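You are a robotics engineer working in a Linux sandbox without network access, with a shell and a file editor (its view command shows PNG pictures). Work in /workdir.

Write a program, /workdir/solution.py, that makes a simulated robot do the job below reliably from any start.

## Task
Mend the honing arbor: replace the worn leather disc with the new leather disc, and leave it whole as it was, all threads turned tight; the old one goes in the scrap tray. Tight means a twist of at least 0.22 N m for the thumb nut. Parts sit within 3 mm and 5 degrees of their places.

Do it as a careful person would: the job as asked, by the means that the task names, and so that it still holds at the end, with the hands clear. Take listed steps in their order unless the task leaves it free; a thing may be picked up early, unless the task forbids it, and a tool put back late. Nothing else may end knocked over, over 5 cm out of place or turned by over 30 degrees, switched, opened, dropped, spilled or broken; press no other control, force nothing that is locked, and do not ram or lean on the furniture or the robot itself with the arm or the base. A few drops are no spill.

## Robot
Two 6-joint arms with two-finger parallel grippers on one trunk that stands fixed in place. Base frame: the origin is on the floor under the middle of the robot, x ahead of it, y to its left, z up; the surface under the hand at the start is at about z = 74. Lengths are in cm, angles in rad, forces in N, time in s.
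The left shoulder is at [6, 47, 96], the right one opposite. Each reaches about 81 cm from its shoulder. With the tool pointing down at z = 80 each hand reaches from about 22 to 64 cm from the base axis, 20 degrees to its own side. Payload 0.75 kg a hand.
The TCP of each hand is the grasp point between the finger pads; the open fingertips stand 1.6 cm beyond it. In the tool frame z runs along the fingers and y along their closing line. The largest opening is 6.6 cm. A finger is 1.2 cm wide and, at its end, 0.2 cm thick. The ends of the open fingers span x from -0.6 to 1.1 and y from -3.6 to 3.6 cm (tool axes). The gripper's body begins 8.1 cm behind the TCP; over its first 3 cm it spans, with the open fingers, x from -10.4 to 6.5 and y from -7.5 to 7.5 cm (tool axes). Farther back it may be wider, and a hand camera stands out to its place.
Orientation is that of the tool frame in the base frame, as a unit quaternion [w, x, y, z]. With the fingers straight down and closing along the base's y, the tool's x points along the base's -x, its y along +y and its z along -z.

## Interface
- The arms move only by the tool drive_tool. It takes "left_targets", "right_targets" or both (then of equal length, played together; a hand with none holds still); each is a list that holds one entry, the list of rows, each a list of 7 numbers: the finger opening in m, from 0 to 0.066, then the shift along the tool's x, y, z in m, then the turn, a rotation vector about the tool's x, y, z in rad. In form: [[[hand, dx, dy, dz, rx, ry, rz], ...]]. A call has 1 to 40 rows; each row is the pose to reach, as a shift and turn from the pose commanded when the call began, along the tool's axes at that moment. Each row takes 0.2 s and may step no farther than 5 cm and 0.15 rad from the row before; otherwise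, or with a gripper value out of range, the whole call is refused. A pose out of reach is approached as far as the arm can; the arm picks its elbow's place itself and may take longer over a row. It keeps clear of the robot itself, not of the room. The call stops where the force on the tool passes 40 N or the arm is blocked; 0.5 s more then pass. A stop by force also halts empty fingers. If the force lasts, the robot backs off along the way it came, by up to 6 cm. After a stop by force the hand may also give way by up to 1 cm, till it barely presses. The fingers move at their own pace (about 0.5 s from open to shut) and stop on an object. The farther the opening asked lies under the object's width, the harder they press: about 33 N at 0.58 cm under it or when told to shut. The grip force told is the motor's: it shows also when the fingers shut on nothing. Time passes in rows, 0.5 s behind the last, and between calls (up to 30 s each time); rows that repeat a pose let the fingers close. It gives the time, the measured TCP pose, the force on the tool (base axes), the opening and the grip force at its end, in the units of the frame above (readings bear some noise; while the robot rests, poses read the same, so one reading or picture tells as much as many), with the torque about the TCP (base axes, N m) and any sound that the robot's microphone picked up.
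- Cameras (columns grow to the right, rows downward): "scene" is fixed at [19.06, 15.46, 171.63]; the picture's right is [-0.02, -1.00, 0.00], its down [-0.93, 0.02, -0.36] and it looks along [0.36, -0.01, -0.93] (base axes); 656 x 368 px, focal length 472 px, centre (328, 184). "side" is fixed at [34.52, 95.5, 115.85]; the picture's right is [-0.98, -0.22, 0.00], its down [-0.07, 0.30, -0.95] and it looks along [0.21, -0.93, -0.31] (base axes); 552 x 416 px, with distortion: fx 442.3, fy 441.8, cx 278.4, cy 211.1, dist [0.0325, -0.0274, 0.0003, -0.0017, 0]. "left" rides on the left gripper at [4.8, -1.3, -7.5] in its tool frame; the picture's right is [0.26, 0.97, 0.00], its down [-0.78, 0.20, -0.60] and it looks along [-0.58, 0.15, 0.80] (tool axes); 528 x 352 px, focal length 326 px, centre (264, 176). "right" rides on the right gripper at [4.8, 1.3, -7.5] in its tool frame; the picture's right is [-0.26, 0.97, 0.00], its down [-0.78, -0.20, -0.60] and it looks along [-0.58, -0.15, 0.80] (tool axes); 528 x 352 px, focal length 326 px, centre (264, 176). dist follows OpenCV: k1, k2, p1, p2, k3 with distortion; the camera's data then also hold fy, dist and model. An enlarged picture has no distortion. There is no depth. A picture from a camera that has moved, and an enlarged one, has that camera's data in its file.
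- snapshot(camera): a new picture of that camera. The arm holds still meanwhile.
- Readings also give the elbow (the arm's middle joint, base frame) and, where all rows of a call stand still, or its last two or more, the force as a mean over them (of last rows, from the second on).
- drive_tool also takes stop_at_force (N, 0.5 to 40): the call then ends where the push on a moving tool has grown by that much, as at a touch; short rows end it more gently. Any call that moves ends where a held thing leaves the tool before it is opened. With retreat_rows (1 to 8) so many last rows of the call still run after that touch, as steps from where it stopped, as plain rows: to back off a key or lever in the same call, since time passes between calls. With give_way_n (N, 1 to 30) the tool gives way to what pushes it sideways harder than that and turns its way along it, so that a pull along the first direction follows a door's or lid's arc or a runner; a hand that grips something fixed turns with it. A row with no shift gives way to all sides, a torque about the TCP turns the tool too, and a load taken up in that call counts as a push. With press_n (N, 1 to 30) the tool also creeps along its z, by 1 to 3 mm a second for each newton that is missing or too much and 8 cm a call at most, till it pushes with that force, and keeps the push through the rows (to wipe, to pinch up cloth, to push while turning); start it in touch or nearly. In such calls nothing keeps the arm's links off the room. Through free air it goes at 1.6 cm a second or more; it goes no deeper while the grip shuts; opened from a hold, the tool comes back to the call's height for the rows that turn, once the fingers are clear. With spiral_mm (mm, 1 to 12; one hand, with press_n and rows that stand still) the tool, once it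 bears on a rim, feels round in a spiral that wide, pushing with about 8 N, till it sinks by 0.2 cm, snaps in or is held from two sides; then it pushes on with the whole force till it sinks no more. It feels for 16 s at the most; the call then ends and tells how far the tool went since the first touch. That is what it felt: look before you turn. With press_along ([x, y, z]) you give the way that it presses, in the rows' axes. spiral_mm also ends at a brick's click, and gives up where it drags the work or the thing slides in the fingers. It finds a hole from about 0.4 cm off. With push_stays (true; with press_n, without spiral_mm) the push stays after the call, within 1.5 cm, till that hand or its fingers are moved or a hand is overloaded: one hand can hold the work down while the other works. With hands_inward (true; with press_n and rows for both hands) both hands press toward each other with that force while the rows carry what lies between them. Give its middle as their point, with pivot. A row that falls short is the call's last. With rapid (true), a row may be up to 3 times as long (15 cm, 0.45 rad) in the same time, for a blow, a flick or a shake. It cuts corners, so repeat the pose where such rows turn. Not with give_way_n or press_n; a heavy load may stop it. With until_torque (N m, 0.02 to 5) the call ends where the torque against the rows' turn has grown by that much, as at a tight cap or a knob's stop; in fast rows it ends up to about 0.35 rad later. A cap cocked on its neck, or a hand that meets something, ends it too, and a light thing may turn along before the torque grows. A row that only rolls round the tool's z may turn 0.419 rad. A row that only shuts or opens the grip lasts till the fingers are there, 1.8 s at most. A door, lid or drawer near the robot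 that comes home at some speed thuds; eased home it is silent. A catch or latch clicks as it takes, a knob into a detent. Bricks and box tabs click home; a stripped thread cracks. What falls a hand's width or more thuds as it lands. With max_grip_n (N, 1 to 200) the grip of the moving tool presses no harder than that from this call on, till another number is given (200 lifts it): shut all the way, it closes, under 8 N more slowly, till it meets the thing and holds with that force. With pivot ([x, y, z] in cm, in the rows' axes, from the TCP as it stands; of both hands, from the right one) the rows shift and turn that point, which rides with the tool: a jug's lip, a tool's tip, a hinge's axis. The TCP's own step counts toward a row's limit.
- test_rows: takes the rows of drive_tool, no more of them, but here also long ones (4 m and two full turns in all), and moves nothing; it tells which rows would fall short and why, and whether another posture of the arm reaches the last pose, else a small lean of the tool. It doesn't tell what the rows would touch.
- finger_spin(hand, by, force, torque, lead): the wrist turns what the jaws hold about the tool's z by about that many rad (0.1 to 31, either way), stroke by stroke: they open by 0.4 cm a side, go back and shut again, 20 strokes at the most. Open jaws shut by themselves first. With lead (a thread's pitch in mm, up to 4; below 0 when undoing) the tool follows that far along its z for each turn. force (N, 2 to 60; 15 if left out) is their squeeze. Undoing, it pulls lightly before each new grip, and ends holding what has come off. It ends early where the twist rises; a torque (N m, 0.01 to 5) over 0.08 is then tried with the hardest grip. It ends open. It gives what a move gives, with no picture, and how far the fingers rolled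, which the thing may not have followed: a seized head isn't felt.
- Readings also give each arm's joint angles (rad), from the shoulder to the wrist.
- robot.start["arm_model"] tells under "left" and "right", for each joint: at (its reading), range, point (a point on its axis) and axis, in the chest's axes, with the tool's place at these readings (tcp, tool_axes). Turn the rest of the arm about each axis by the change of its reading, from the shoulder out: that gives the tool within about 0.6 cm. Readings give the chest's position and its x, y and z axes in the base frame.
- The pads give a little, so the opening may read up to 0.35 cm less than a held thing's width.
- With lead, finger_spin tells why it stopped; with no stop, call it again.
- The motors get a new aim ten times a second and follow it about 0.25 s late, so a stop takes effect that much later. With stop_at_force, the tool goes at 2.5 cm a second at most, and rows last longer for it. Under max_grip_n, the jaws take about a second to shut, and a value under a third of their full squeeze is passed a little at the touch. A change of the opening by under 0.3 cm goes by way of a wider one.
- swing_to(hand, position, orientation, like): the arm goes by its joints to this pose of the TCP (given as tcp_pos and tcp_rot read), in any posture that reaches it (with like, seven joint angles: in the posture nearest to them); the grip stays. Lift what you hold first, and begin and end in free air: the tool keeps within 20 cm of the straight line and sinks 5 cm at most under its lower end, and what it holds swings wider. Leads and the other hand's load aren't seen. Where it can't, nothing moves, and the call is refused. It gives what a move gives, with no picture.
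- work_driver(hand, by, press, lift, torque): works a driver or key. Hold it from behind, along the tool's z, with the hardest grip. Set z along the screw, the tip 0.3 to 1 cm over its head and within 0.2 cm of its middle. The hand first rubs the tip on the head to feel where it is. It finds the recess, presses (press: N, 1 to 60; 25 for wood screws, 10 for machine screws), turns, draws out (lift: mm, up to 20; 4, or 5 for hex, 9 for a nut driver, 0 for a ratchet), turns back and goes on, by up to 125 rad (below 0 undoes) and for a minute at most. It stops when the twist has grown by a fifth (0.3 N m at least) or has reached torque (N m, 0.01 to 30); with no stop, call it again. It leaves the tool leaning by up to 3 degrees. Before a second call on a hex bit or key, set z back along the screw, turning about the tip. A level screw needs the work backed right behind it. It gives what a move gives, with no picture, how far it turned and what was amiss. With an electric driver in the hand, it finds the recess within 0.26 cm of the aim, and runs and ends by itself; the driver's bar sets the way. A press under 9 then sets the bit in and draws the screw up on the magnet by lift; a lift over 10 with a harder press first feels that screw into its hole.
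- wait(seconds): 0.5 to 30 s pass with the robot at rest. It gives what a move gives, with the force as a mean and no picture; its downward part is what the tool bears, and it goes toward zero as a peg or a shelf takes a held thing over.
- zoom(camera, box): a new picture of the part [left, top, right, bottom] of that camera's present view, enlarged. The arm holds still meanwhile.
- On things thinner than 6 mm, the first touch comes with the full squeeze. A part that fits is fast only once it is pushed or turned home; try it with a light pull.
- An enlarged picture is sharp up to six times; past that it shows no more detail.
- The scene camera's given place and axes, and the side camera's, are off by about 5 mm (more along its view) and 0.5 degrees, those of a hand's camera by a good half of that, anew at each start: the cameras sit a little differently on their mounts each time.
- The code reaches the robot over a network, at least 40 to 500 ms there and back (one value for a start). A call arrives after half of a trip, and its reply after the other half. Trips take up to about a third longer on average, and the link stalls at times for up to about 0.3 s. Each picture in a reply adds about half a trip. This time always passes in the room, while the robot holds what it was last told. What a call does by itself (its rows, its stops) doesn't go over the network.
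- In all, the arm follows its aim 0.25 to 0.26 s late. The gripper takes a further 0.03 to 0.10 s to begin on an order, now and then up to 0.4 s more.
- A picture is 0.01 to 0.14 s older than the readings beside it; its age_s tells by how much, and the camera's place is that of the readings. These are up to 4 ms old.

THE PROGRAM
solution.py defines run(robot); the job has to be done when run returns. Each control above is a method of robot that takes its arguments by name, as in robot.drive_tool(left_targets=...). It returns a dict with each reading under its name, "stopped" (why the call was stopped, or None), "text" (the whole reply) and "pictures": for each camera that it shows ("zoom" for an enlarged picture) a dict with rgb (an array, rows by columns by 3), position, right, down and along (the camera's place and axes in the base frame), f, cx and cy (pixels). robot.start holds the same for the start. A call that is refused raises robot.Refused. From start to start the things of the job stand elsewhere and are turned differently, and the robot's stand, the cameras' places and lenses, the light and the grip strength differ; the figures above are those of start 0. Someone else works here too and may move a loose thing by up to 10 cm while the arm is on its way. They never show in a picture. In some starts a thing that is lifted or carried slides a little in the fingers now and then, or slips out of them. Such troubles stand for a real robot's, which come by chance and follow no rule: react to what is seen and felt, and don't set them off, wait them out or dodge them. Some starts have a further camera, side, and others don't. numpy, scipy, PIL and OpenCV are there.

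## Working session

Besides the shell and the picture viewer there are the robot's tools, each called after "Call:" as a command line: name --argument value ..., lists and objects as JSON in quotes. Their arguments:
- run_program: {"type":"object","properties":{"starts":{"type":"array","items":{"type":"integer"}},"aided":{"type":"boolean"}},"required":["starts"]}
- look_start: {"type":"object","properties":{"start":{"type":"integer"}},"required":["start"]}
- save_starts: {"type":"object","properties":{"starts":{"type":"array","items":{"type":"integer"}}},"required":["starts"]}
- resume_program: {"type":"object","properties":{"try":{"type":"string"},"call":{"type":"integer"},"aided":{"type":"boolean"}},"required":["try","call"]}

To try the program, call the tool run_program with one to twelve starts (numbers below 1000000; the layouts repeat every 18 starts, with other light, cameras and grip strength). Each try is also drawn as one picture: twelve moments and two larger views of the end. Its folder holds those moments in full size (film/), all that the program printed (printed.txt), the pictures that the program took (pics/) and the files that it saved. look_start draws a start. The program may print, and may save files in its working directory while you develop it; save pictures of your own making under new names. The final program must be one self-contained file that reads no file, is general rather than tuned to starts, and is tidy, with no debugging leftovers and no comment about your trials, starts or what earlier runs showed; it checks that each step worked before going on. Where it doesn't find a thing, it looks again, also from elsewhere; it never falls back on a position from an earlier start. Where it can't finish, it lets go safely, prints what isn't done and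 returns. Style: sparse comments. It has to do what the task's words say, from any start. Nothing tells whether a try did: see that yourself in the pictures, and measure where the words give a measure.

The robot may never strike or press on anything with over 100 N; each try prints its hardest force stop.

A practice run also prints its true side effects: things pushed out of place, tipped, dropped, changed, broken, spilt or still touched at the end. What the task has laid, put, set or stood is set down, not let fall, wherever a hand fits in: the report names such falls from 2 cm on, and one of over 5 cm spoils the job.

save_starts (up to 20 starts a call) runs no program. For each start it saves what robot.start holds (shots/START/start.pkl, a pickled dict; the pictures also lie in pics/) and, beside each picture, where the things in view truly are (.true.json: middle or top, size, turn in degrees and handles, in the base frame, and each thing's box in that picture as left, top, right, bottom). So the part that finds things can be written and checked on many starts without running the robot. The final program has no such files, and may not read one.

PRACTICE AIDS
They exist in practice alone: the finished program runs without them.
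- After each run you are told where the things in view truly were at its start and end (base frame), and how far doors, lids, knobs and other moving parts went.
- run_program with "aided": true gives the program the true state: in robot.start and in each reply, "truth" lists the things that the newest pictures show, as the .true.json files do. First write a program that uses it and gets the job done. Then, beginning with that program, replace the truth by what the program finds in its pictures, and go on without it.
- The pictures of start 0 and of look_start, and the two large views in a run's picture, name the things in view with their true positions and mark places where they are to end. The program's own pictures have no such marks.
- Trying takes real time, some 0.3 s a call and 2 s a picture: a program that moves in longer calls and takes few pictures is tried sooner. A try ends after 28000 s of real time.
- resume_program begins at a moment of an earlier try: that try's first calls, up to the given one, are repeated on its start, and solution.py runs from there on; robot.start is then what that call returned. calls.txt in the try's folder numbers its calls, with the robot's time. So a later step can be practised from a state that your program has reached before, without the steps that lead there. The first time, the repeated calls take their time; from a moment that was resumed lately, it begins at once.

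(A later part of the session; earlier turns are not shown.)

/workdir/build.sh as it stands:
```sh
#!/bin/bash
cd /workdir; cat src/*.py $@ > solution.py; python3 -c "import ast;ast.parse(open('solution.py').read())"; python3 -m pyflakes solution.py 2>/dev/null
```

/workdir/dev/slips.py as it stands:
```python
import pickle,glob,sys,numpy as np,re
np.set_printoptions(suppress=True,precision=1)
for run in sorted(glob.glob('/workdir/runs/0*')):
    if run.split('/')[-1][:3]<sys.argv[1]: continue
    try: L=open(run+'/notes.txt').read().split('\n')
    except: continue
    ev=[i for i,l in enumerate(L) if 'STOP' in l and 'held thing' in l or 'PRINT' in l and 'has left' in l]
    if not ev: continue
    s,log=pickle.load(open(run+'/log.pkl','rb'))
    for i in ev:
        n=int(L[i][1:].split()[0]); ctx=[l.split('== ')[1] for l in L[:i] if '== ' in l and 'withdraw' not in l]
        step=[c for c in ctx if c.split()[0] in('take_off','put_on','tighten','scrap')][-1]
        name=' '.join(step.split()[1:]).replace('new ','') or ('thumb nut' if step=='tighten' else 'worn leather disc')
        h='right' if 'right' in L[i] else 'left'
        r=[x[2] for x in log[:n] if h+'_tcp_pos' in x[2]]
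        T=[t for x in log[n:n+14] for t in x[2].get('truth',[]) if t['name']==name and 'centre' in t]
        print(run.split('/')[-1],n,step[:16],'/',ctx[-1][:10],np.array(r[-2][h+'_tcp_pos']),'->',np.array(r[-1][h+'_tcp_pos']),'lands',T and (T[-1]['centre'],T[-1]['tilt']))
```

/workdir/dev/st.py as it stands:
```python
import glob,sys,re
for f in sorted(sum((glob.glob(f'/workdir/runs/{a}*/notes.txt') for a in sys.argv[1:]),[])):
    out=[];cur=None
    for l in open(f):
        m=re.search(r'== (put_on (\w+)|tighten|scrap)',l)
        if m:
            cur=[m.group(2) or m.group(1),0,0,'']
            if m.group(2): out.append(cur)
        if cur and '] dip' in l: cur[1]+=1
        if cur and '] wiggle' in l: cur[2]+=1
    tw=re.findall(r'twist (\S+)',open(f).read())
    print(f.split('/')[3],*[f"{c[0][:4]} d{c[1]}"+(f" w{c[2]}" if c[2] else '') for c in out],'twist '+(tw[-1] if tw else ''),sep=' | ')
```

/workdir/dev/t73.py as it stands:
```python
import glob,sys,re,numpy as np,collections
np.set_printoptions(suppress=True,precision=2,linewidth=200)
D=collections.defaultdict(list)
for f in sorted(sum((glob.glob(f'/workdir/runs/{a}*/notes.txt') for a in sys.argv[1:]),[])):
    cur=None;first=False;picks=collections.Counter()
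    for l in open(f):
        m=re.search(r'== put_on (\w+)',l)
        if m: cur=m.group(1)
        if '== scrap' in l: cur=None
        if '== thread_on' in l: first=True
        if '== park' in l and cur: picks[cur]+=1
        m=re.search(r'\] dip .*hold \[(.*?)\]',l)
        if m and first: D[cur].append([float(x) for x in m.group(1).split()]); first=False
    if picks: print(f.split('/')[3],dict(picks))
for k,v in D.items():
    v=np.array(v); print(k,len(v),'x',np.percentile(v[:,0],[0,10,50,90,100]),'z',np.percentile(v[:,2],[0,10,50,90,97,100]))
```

View /workdir/dev/m.png

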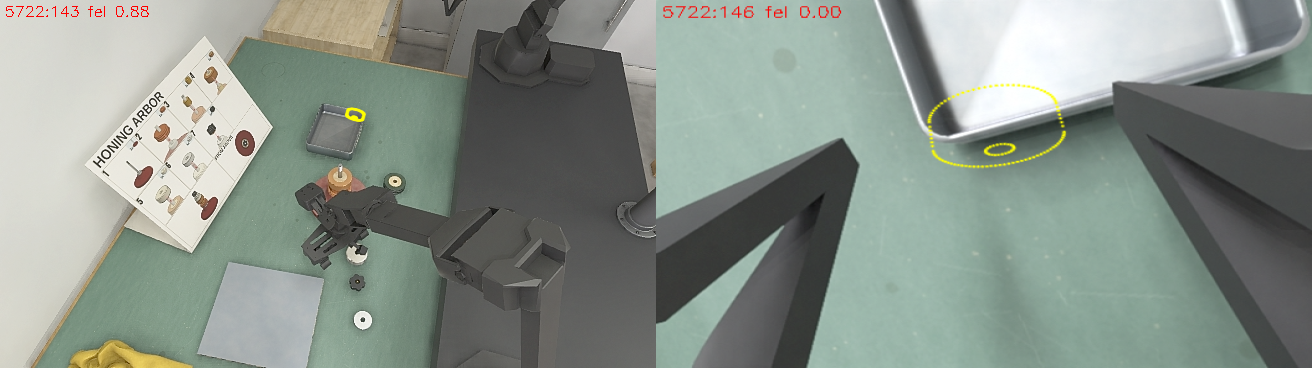

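Call:
run_program --starts '[7003,7106,7209,7312,7415,7518,7621,7724,7827,7930,8033,8136]'

```text
start 7003: the program ran to its end; ended at 576 s after 262 calls; force stops 0; side effects: none; picture: runs/041_start7003/film.png
truly, at the start (base frame, cm): arbor foot middle [43.4, 12.3, 81.5], turned -61.0 degrees; reeded disc middle [43.4, 12.3, 80.1], turned -61.0 degrees; brass spacer middle [43.4, 12.3, 81.8], turned -61.0 degrees; leather disc middle [54.0, 40.4, 75.9], turned -34.0 degrees; felt disc middle [43.4, 12.3, 85.5], turned -61.0 degrees; flange middle [43.4, 12.3, 86.9], turned -61.0 degrees; thumb nut middle [43.4, 12.3, 88.4], turned -61.0 degrees; worn leather disc middle [43.4, 12.3, 83.6], turned -61.0 degrees; scrap tray top [49.9, -13.3, 74.4], turned -95.0 degrees; scrap tray middle [49.9, -13.3, 75.7], turned -95.0 degrees
truly, at the end (base frame, cm): arbor foot middle [43.4, 12.3, 81.5], turned -61.0 degrees; reeded disc middle [43.4, 12.3, 80.1], turned -61.0 degrees; brass spacer middle [43.4, 12.3, 81.8], turned -61.0 degrees; leather disc middle [43.4, 12.3, 83.6], turned -70.0 degrees; felt disc middle [43.4, 12.3, 85.5], turned -60.0 degrees; flange middle [43.4, 12.3, 86.9], turned -59.0 degrees; thumb nut middle [43.4, 12.3, 88.4], turned 16.0 degrees; worn leather disc middle [50.0, -13.5, 75.4], turned -129.0 degrees; scrap tray top [49.9, -13.3, 74.4], turned -95.0 degrees; disc board middle [53.3, 38.5, 74.4], turned -87.0 degrees; orange t-shirt middle [49.1, 62.7, 78.3], its own corners (two of the hem, then the upper outer ends) [[50.0, 53.3, 74.4], [47.4, 63.7, 74.2], [61.9, 54.7, 75.1], [42.5, 56.2, 74.1]], the middle of its top edge [52.4, 73.7, 74.4], 12% lying open; scrap tray middle [49.9, -13.3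, 75.7], turned -95.0 degrees
real 823 cpu 16 sim 576.0

start 7106: the program ran to its end; ended at 559 s after 315 calls; force stops 0; side effects: none; picture: runs/041_start7106/film.png
truly, at the start (base frame, cm): arbor foot middle [51.4, 11.5, 81.5], turned -126.0 degrees; reeded disc middle [51.4, 11.5, 80.1], turned -126.0 degrees; brass spacer middle [51.4, 11.5, 81.8], turned -126.0 degrees; leather disc middle [44.5, 32.8, 75.9], turned 21.0 degrees; felt disc middle [51.4, 11.5, 85.5], turned -126.0 degrees; flange middle [51.4, 11.5, 86.9], turned -126.0 degrees; thumb nut middle [51.4, 11.5, 88.4], turned -126.0 degrees; worn leather disc middle [51.4, 11.5, 83.6], turned -126.0 degrees; scrap tray top [50.8, -13.1, 74.4], turned -101.0 degrees; scrap tray middle [50.8, -13.1, 75.7], turned -101.0 degrees; disc board middle [52.3, 35.6, 74.4], turned -96.0 degrees
truly, at the end (base frame, cm): arbor foot middle [51.4, 11.9, 81.5], turned -124.0 degrees; reeded disc middle [51.4, 11.9, 80.1], turned -124.0 degrees; brass spacer middle [51.4, 11.9, 81.8], turned -124.0 degrees; leather disc middle [51.3, 11.9, 83.6], turned 8.0 degrees; felt disc middle [51.3, 11.9, 85.5], turned -66.0 degrees; flange middle [51.4, 11.9, 86.9], turned -152.0 degrees; thumb nut middle [51.4, 11.9, 88.4], turned -7.0 degrees; worn leather disc middle [50.6, -13.3, 75.4], turned -173.0 degrees; scrap tray top [50.8, -13.1, 74.4], turned -101.0 degrees; disc board middle [52.3, 35.6, 74.4], turned -96.0 degrees; orange t-shirt middle [49.1, 62.7, 78.3], its own corners (two of the hem, then the upper outer ends) [[50.0, 53.3, 74.4], [47.4, 63.7, 74.2], [61.9, 54.7, 75.1], [42.5, 56.2, 74.1]], the middle of its top edge [52.4, 73.7, 74.4], 12% lying open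; scrap tray middle [50.8, -13.1, 75.7], turned -101.0 degrees
real 845 cpu 17 sim 559.2

start 7209: the program ran to its end; ended at 606 s after 279 calls; force stops 0; side effects: none; picture: runs/041_start7209/film.png
truly, at the start (base frame, cm): arbor foot middle [47.4, 4.5, 81.5], turned -60.0 degrees; reeded disc middle [47.4, 4.5, 80.1], turned -60.0 degrees; brass spacer middle [47.4, 4.5, 81.8], turned -60.0 degrees; leather disc middle [47.5, 35.6, 75.9], turned 117.0 degrees; felt disc middle [47.4, 4.5, 85.5], turned -60.0 degrees; flange middle [47.4, 4.5, 86.9], turned -60.0 degrees; thumb nut middle [47.4, 4.5, 88.4], turned -60.0 degrees; worn leather disc middle [47.4, 4.5, 83.6], turned -60.0 degrees; scrap tray top [54.4, -18.7, 74.4], turned -83.0 degrees; scrap tray middle [54.4, -18.7, 75.7], turned -83.0 degrees; disc board middle [56.5, 31.0, 74.4], turned -90.0 degrees
truly, at the end (base frame, cm): arbor foot middle [47.7, 4.9, 81.5], turned -60.0 degrees; reeded disc middle [47.7, 4.9, 80.1], turned -60.0 degrees; brass spacer middle [47.7, 4.9, 81.8], turned -60.0 degrees; leather disc middle [47.6, 5.0, 83.6], turned 87.0 degrees; felt disc middle [47.6, 5.0, 85.5], turned -120.0 degrees; flange middle [47.6, 5.0, 86.9], turned -4.0 degrees; thumb nut middle [47.7, 4.9, 88.4], turned -96.0 degrees; worn leather disc middle [54.4, -18.7, 75.4], turned -163.0 degrees; scrap tray top [54.4, -18.7, 74.4], turned -83.0 degrees; orange t-shirt middle [54.1, 57.7, 78.3], its own corners (two of the hem, then the upper outer ends) [[55.0, 48.3, 74.4], [52.4, 58.7, 74.2], [66.9, 49.7, 75.1], [47.5, 51.2, 74.1]], the middle of its top edge [57.4, 68.7, 74.4], 12% lying open; disc board middle [56.5, 31.0, 74.4], turned -90.0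 degrees; scrap tray middle [54.4, -18.7, 75.7], turned -83.0 degrees
real 901 cpu 16 sim 605.4

start 7312: the program ran to its end; ended at 587 s after 331 calls; force stops 0; side effects: none; picture: runs/041_start7312/film.png
truly, at the start (base frame, cm): arbor foot middle [45.6, 12.1, 81.5], turned -76.0 degrees; reeded disc middle [45.6, 12.1, 80.1], turned -76.0 degrees; brass spacer middle [45.6, 12.1, 81.8], turned -76.0 degrees; leather disc middle [57.5, 28.8, 75.9], turned 151.0 degrees; felt disc middle [45.6, 12.1, 85.5], turned -76.0 degrees; flange middle [45.6, 12.1, 86.9], turned -76.0 degrees; thumb nut middle [45.6, 12.1, 88.4], turned -76.0 degrees; worn leather disc middle [45.6, 12.1, 83.6], turned -76.0 degrees; scrap tray top [54.8, -8.6, 74.4], turned -89.0 degrees; scrap tray middle [54.8, -8.6, 75.7], turned -89.0 degrees
truly, at the end (base frame, cm): arbor foot middle [45.6, 12.1, 81.5], turned -75.0 degrees; reeded disc middle [45.6, 12.1, 80.1], turned -75.0 degrees; brass spacer middle [45.6, 12.1, 81.8], turned -75.0 degrees; leather disc middle [45.6, 12.1, 83.6], turned 129.0 degrees; felt disc middle [45.6, 12.1, 85.5], turned -77.0 degrees; flange middle [45.6, 12.1, 86.9], turned -81.0 degrees; thumb nut middle [45.6, 12.1, 88.4], turned 6.0 degrees; worn leather disc middle [54.8, -8.6, 75.4], turned -145.0 degrees; scrap tray top [54.8, -8.6, 74.4], turned -89.0 degrees; disc board middle [59.9, 36.7, 74.4], turned -114.0 degrees; orange t-shirt middle [54.1, 62.7, 78.3], its own corners (two of the hem, then the upper outer ends) [[55.0, 53.3, 74.4], [52.4, 63.7, 74.2], [66.9, 54.7, 75.1], [47.5, 56.2, 74.1]], the middle of its top edge [57.4, 73.7, 74.4], 12% lying open
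[159] Trouble: the felt disc is not in its place
real 894 cpu 16 sim 586.7

start 7415: the program ran to its end; ended at 703 s after 327 calls; force stops 0; side effects: none; picture: runs/041_start7415/film.png
truly, at the start (base frame, cm): arbor foot middle [48.2, 9.1, 81.5], turned -120.0 degrees; reeded disc middle [48.2, 9.1, 80.1], turned -120.0 degrees; brass spacer middle [48.2, 9.1, 81.8], turned -120.0 degrees; leather disc middle [60.5, 28.6, 75.9], turned 77.0 degrees; felt disc middle [48.2, 9.1, 85.5], turned -120.0 degrees; flange middle [48.2, 9.1, 86.9], turned -120.0 degrees; thumb nut middle [48.2, 9.1, 88.4], turned -120.0 degrees; worn leather disc middle [48.2, 9.1, 83.6], turned -120.0 degrees; scrap tray top [55.5, -13.9, 74.4], turned -80.0 degrees; scrap tray middle [55.5, -13.9, 75.7], turned -80.0 degrees
truly, at the end (base frame, cm): arbor foot middle [48.2, 9.1, 81.5], turned -120.0 degrees; reeded disc middle [48.2, 9.1, 80.1], turned -120.0 degrees; brass spacer middle [48.2, 9.1, 81.8], turned -121.0 degrees; leather disc middle [48.2, 9.1, 83.6], turned 118.0 degrees; felt disc middle [48.2, 9.2, 85.5], turned -150.0 degrees; flange middle [48.2, 9.1, 86.9], turned -120.0 degrees; thumb nut middle [48.2, 9.1, 88.4], turned 161.0 degrees; worn leather disc middle [55.5, -13.7, 75.4], turned 167.0 degrees; scrap tray top [55.5, -13.9, 74.4], turned -80.0 degrees; disc board middle [56.5, 37.9, 74.4], turned -90.0 degrees; orange t-shirt middle [54.1, 62.7, 78.3], its own corners (two of the hem, then the upper outer ends) [[55.0, 53.3, 74.4], [52.4, 63.7, 74.2], [66.9, 54.7, 75.1], [47.5, 56.2, 74.1]], the middle of its top edge [57.4, 73.7, 74.4], 12% lying open
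[67] Trouble: the left arm stopped in row 18 (left hand): the held thing left the tool; the commanded pose is now t
[77] Trouble: the left arm stopped in row 7 (left hand): the held thing left the tool; the commanded pose is now th
[184] Trouble: the left arm stopped in row 7 (left hand): the held thing left the tool; the commanded pose is now th
[215] Trouble: the thumb nut is not between the fingers
real 1002 cpu 21 sim 702.8

start 7518: the program ran to its end; ended at 584 s after 250 calls; force stops 0; side effects: none; picture: runs/041_start7518/film.png
truly, at the start (base frame, cm): arbor foot middle [42.2, 6.4, 81.5], turned -150.0 degrees; reeded disc middle [42.2, 6.4, 80.1], turned -150.0 degrees; brass spacer middle [42.2, 6.4, 81.8], turned -150.0 degrees; leather disc middle [42.1, 36.4, 75.9], turned 44.0 degrees; felt disc middle [42.2, 6.4, 85.5], turned -150.0 degrees; flange middle [42.2, 6.4, 86.9], turned -150.0 degrees; thumb nut middle [42.2, 6.4, 88.4], turned -150.0 degrees; worn leather disc middle [42.2, 6.4, 83.6], turned -150.0 degrees; scrap tray top [50.2, -16.1, 74.4], turned -83.0 degrees; scrap tray middle [50.2, -16.1, 75.7], turned -83.0 degrees; disc board middle [51.9, 31.6, 74.4], turned -96.0 degrees
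truly, at the end (base frame, cm): arbor foot middle [42.1, 6.3, 81.5], turned -151.0 degrees; reeded disc middle [42.1, 6.3, 80.1], turned -151.0 degrees; brass spacer middle [42.1, 6.3, 81.8], turned -151.0 degrees; leather disc middle [42.1, 6.3, 83.6], turned -20.0 degrees; felt disc middle [42.1, 6.3, 85.5], turned -151.0 degrees; flange middle [42.1, 6.3, 86.9], turned -121.0 degrees; thumb nut middle [42.1, 6.3, 88.4], turned -65.0 degrees; worn leather disc middle [50.3, -16.4, 75.4], turned 142.0 degrees; scrap tray top [50.2, -16.1, 74.4], turned -83.0 degrees; orange t-shirt middle [49.1, 57.7, 78.3], its own corners (two of the hem, then the upper outer ends) [[50.0, 48.3, 74.4], [47.4, 58.7, 74.2], [61.9, 49.7, 75.1], [42.5, 51.2, 74.1]], the middle of its top edge [52.4, 68.7, 74.4], 12% lying open; disc board middle [51.9, 31.6, 74.4], turned -96.0 degrees; scrap tray middle [50.2, -16.1, 75.7], turned -83.0 degrees
real 833 cpu 15 sim 584.0

start 7621: the program ran to its end; ended at 564 s after 309 calls; force stops 0; side effects: none; picture: runs/041_start7621/film.png
truly, at the start (base frame, cm): arbor foot middle [42.7, 10.9, 81.5], turned -88.0 degrees; reeded disc middle [42.7, 10.9, 80.1], turned -88.0 degrees; brass spacer middle [42.7, 10.9, 81.8], turned -88.0 degrees; leather disc middle [62.4, 15.7, 75.0], turned 108.0 degrees; felt disc middle [42.7, 10.9, 85.5], turned -88.0 degrees; flange middle [42.7, 10.9, 86.9], turned -88.0 degrees; thumb nut middle [42.7, 10.9, 88.4], turned -88.0 degrees; worn leather disc middle [42.7, 10.9, 83.6], turned -88.0 degrees; scrap tray top [49.1, -13.6, 74.4], turned -88.0 degrees; scrap tray middle [49.1, -13.6, 75.7], turned -88.0 degrees; disc board middle [54.5, 38.6, 74.4], turned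 -74.0 degrees
truly, at the end (base frame, cm): arbor foot middle [42.4, 10.8, 81.5], turned -91.0 degrees; reeded disc middle [42.4, 10.8, 80.1], turned -91.0 degrees; brass spacer middle [42.4, 10.8, 81.8], turned -91.0 degrees; leather disc middle [42.3, 10.8, 83.6], turned 29.0 degrees; felt disc middle [42.4, 10.8, 85.5], turned -91.0 degrees; flange middle [42.4, 10.8, 86.9], turned -92.0 degrees; thumb nut middle [42.4, 10.8, 88.4], turned 23.0 degrees; worn leather disc middle [49.4, -13.7, 75.4], turned -65.0 degrees; scrap tray top [49.1, -13.6, 74.4], turned -88.0 degrees; disc board middle [54.5, 38.6, 74.4], turned -74.0 degrees; orange t-shirt middle [49.1, 62.7, 78.3], its own corners (two of the hem, then the upper outer ends) [[50.0, 53.3, 74.4], [47.4, 63.7, 74.2], [61.9, 54.7, 75.1], [42.5, 56.2, 74.1]], the middle of its top edge [52.4, 73.7, 74.4], 12% lying open; scrap tray middle [49.1, -13.6, 75.7], turned -88.0 degrees
[114] Trouble: the left arm stopped in row 9 (left hand): the held thing left the tool; the commanded pose is now th
real 843 cpu 24 sim 563.9

start 7724: the program ran to its end; ended at 545 s after 275 calls; force stops 0; side effects: none; picture: runs/041_start7724/film.png
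truly, at the start (base frame, cm): arbor foot middle [44.7, 21.6, 81.5], turned -89.0 degrees; reeded disc middle [44.7, 21.6, 80.1], turned -89.0 degrees; brass spacer middle [44.7, 21.6, 81.8], turned -89.0 degrees; leather disc middle [59.1, 15.9, 75.0], turned 6.0 degrees; felt disc middle [44.7, 21.6, 85.5], turned -89.0 degrees; flange middle [44.7, 21.6, 86.9], turned -89.0 degrees; thumb nut middle [44.7, 21.6, 88.4], turned -89.0 degrees; worn leather disc middle [44.7, 21.6, 83.6], turned -89.0 degrees; scrap tray top [55.1, -3.4, 74.4], turned -121.0 degrees; scrap tray middle [55.1, -3.4, 75.7], turned -121.0 degrees
truly, at the end (base frame, cm): arbor foot middle [44.4, 21.5, 81.5], turned -92.0 degrees; reeded disc middle [44.4, 21.5, 80.1], turned -92.0 degrees; brass spacer middle [44.4, 21.6, 81.8], turned -92.0 degrees; leather disc middle [44.4, 21.6, 83.6], turned 29.0 degrees; felt disc middle [44.4, 21.5, 85.5], turned -82.0 degrees; flange middle [44.4, 21.5, 86.9], turned -82.0 degrees; thumb nut middle [44.4, 21.5, 88.4], turned 20.0 degrees; worn leather disc middle [54.4, -3.2, 75.4], turned -135.0 degrees; scrap tray top [55.1, -3.4, 74.4], turned -121.0 degrees; disc board middle [59.9, 42.0, 74.4], turned -84.0 degrees; orange t-shirt middle [54.1, 67.7, 78.3], its own corners (two of the hem, then the upper outer ends) [[55.0, 58.3, 74.4], [52.4, 68.7, 74.2], [66.9, 59.7, 75.1], [47.5, 61.2, 74.1]], the middle of its top edge [57.4, 78.7, 74.4], 12% lying open
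real 785 cpu 16 sim 545.2

start 7827: the program ran to its end; ended at 488 s after 268 calls; force stops 0; side effects: none; picture: runs/041_start7827/film.png
truly, at the start (base frame, cm): arbor foot middle [49.7, 11.8, 81.5], turned -79.0 degrees; reeded disc middle [49.7, 11.8, 80.1], turned -79.0 degrees; brass spacer middle [49.7, 11.8, 81.8], turned -79.0 degrees; leather disc middle [48.2, 32.1, 75.7], turned -101.0 degrees; felt disc middle [49.7, 11.8, 85.5], turned -79.0 degrees; flange middle [49.7, 11.8, 86.9], turned -79.0 degrees; thumb nut middle [49.7, 11.8, 88.4], turned -79.0 degrees; worn leather disc middle [49.7, 11.8, 83.6], turned -79.0 degrees; scrap tray top [54.6, -8.2, 74.4], turned -96.0 degrees; scrap tray middle [54.6, -8.2, 75.7], turned -96.0 degrees
truly, at the end (base frame, cm): arbor foot middle [49.7, 11.9, 81.5], turned -78.0 degrees; reeded disc middle [49.7, 11.9, 80.1], turned -78.0 degrees; brass spacer middle [49.7, 11.9, 81.8], turned -78.0 degrees; leather disc middle [49.7, 11.9, 83.6], turned -149.0 degrees; felt disc middle [49.7, 11.9, 85.5], turned -79.0 degrees; flange middle [49.7, 11.9, 86.9], turned -49.0 degrees; thumb nut middle [49.7, 11.9, 88.4], turned 67.0 degrees; worn leather disc middle [54.3, -8.3, 75.4], turned -121.0 degrees; scrap tray top [54.6, -8.2, 74.4], turned -96.0 degrees; disc board middle [58.6, 43.4, 74.4], turned -86.0 degrees; orange t-shirt middle [54.1, 67.7, 78.3], its own corners (two of the hem, then the upper outer ends) [[55.0, 58.3, 74.4], [52.4, 68.7, 74.2], [66.9, 59.7, 75.1], [47.5, 61.2, 74.1]], the middle of its top edge [57.4, 78.7, 74.4], 12% lying open
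real 690 cpu 16 sim 488.4

start 7930: the program ran to its end; ended at 537 s after 294 calls; force stops 0; side effects: none; picture: runs/041_start7930/film.png
truly, at the start (base frame, cm): arbor foot middle [46.8, 7.4, 81.5], turned -43.0 degrees; reeded disc middle [46.8, 7.4, 80.1], turned -43.0 degrees; brass spacer middle [46.8, 7.4, 81.8], turned -43.0 degrees; leather disc middle [51.5, 22.8, 75.0], turned -102.0 degrees; felt disc middle [46.8, 7.4, 85.5], turned -43.0 degrees; flange middle [46.8, 7.4, 86.9], turned -43.0 degrees; thumb nut middle [46.8, 7.4, 88.4], turned -43.0 degrees; worn leather disc middle [46.8, 7.4, 83.6], turned -43.0 degrees; scrap tray top [55.5, -13.5, 74.4], turned -95.0 degrees; scrap tray middle [55.5, -13.5, 75.7], turned -95.0 degrees
truly, at the end (base frame, cm): arbor foot middle [46.5, 7.3, 81.5], turned -46.0 degrees; reeded disc middle [46.5, 7.3, 80.1], turned -46.0 degrees; brass spacer middle [46.5, 7.3, 81.8], turned -46.0 degrees; leather disc middle [46.4, 7.3, 83.6], turned -121.0 degrees; felt disc middle [46.5, 7.3, 85.5], turned -32.0 degrees; flange middle [46.5, 7.2, 86.9], turned -47.0 degrees; thumb nut middle [46.5, 7.3, 88.4], turned 86.0 degrees; worn leather disc middle [55.8, -13.5, 75.4], turned -129.0 degrees; scrap tray top [55.5, -13.5, 74.4], turned -95.0 degrees; disc board middle [56.7, 37.3, 74.4], turned -80.0 degrees; orange t-shirt middle [54.1, 62.7, 78.3], its own corners (two of the hem, then the upper outer ends) [[55.0, 53.3, 74.4], [52.4, 63.7, 74.2], [66.9, 54.7, 75.1], [47.5, 56.2, 74.1]], the middle of its top edge [57.4, 73.7, 74.4], 12% lying open
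[103] Trouble: the left arm stopped in row 10 (left hand): the held thing left the tool; the commanded pose is now t
real 769 cpu 17 sim 537.1

start 8033: the program ran to its end; ended at 677 s after 309 calls; force stops 0; side effects: none; picture: runs/041_start8033/film.png
truly, at the start (base frame, cm): arbor foot middle [46.9, 15.9, 81.5], turned -104.0 degrees; reeded disc middle [46.9, 15.9, 80.1], turned -104.0 degrees; brass spacer middle [46.9, 15.9, 81.8], turned -104.0 degrees; leather disc middle [50.5, 42.3, 75.9], turned 42.0 degrees; felt disc middle [46.9, 15.9, 85.5], turned -104.0 degrees; flange middle [46.9, 15.9, 86.9], turned -104.0 degrees; thumb nut middle [46.9, 15.9, 88.4], turned -104.0 degrees; worn leather disc middle [46.9, 15.9, 83.6], turned -104.0 degrees; scrap tray top [50.1, -9.4, 74.4], turned -77.0 degrees; scrap tray middle [50.1, -9.4, 75.7], turned -77.0 degrees; disc board middle [51.5, 40.3, 74.4], turned -97.0 degrees
truly, at the end (base frame, cm): arbor foot middle [46.9, 15.9, 81.5], turned -104.0 degrees; reeded disc middle [46.9, 15.9, 80.1], turned -104.0 degrees; brass spacer middle [46.9, 15.9, 81.8], turned -104.0 degrees; leather disc middle [50.5, 42.3, 75.9], turned 42.0 degrees; felt disc middle [46.9, 15.9, 85.5], turned -104.0 degrees; flange middle [18.9, 54.3, 75.8], turned 146.0 degrees; thumb nut middle [30.5, 17.1, 74.9], turned 48.0 degrees; worn leather disc middle [46.9, 15.9, 83.6], turned -104.0 degrees; scrap tray top [50.8, -9.6, 74.4], turned -79.0 degrees; disc board middle [51.5, 40.3, 74.4], turned -97.0 degrees; orange t-shirt middle [49.1, 67.7, 78.3], its own corners (two of the hem, then the upper outer ends) [[50.0, 58.3, 74.4], [47.4, 68.7, 74.2], [61.9, 59.7, 75.1], [42.5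, 61.2, 74.1]], the middle of its top edge [52.4, 78.7, 74.4], 12% lying open
[65] Trouble: the left arm stopped in row 11 (left hand): the held thing left the tool; the commanded pose is now t
[128] Trouble: the flange is not to be found
[182] Trouble: the flange is not to be found
[232] Trouble: the flange is not to be found
[286] Trouble: the flange is not to be found
[308] Trouble: the fingers missed the flange
[308] Not done: take off the flange; take off the felt disc; take off the worn leather disc; put on the new leather 
real 799 cpu 99 sim 676.9

start 8136: the program ran to its end; ended at 449 s after 247 calls; force stops 0; side effects: none; picture: runs/041_start8136/film.png
truly, at the start (base frame, cm): arbor foot middle [48.3, 21.4, 81.5], turned -91.0 degrees; reeded disc middle [48.3, 21.4, 80.1], turned -91.0 degrees; brass spacer middle [48.3, 21.4, 81.8], turned -91.0 degrees; leather disc middle [44.0, 42.8, 75.6], turned 67.0 degrees; felt disc middle [48.3, 21.4, 85.5], turned -91.0 degrees; flange middle [48.3, 21.4, 86.9], turned -91.0 degrees; thumb nut middle [48.3, 21.4, 88.4], turned -91.0 degrees; worn leather disc middle [48.3, 21.4, 83.6], turned -91.0 degrees; scrap tray top [49.1, -1.3, 74.4], turned -104.0 degrees; scrap tray middle [49.1, -1.3, 75.7], turned -104.0 degrees
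truly, at the end (base frame, cm): arbor foot middle [48.3, 21.5, 81.5], turned -91.0 degrees; reeded disc middle [48.3, 21.5, 80.1], turned -91.0 degrees; brass spacer middle [48.3, 21.5, 81.8], turned -91.0 degrees; leather disc middle [48.2, 21.5, 83.6], turned 21.0 degrees; felt disc middle [48.2, 21.5, 85.5], turned -92.0 degrees; flange middle [48.3, 21.5, 86.9], turned -92.0 degrees; thumb nut middle [48.3, 21.5, 88.4], turned 41.0 degrees; worn leather disc middle [49.2, -0.5, 75.4], turned -49.0 degrees; scrap tray top [49.1, -1.3, 74.4], turned -104.0 degrees; disc board middle [56.2, 45.5, 74.4], turned -83.0 degrees; orange t-shirt middle [54.1, 67.7, 78.3], its own corners (two of the hem, then the upper outer ends) [[55.0, 58.3, 74.4], [52.4, 68.7, 74.2], [66.9, 59.7, 75.1], [47.5, 61.2, 74.1]], the middle of its top edge [57.4, 78.7, 74.4], 12% lying open
real 655 cpu 15 sim 448.5
```

```bash
cd /workdir/dev; python3 t72.py 041 | tail -n 3 | cut -c1-120; python3 st.py 041; python3 slips.py 041; python3 t73.py 041 | grep start; cd ..; cp -r src dev/src_041; ./build.sh; true
```

```text
60 4 err [0.27 0.27 0.29 0.5  0.59] F [-0.4   0.02  3.35  7.03  7.6 ]
64 1 err [0.25 0.25 0.25 0.25 0.25] F [0.4 0.4 0.4 0.4 0.4]
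0
041_start7003 | new d2 | felt d1 | flan d1 | thum d2 | twist 0.413
041_start7106 | new d3 w1 | felt d1 | flan d1 w1 | thum d5 | twist 0.449
041_start7209 | new d1 | felt d1 | flan d1 w1 | thum d2 | twist 0.433
041_start7312 | new d1 | felt d1 w4 | felt d0 | flan d6 | thum d2 | twist 0.403
041_start7415 | new d1 | felt d1 w1 | flan d0 | flan d1 | thum d0 | thum d2 | twist 0.414
041_start7518 | new d1 | felt d1 | flan d1 | thum d2 | twist 0.463
041_start7621 | new d0 | new d1 w1 | felt d1 | flan d1 | thum d3 | twist 0.474
041_start7724 | new d1 | felt d2 | flan d1 | thum d2 | twist 0.442
041_start7827 | new d1 | felt d1 | flan d1 | thum d2 | twist 0.480
041_start7930 | new d1 | felt d2 | flan d1 w1 | thum d2 | twist 0.460
041_start8033 | twist -0.017
041_start8136 | new d1 | felt d1 | flan d1 | thum d2 | twist 0.425
041_start7415 67 take_off flange / park left [48.3  8.7 92.6] -> [36.9 38.  81. ] lands []
041_start7415 77 take_off flange / pick_up le [37.1 38.3 76.1] -> [37.1 38.3 79.2] lands []
041_start7415 184 put_on flange / pick_up le [36.9 38.  76.2] -> [37.1 38.  79.2] lands []
041_start7621 114 put_on new leath / park left [62.3 17.3 77.9] -> [57.8 17.4 94.5] lands []
041_start7930 103 take_off worn le / park left [47.1  7.6 93.1] -> [31.9  0.7 86.6] lands []
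041_start8033 65 take_off flange / park left [47.1 15.9 92.5] -> [34.9 32.2 87.7] lands []
041_start7621 {'new': 1, 'thumb': 1}
```

```bash
cd /workdir; ls; wc -l solution.py src/*.py; ls -d */ | head -30; ls runs 2>/dev/null | tail -20
```

```text
build.sh
dev
nt
pics
runs
shots
solution.py
src
start0
  1480 solution.py
   166 src/a_geom.py
   139 src/b_models.py
   225 src/c_view.py
   314 src/d_arm.py
   636 src/e_job.py
  2960 total
dev/
pics/
runs/
shots/
src/
start0/
039_start5924
039_start6025
040_start3033
040_start5015
040_start5116
040_start5217
040_start5419
040_start5924
041_start7003
041_start7106
041_start7209
041_start7312
041_start7415
041_start7518
041_start7621
041_start7724
041_start7827
041_start7930
041_start8033
041_start8136
```

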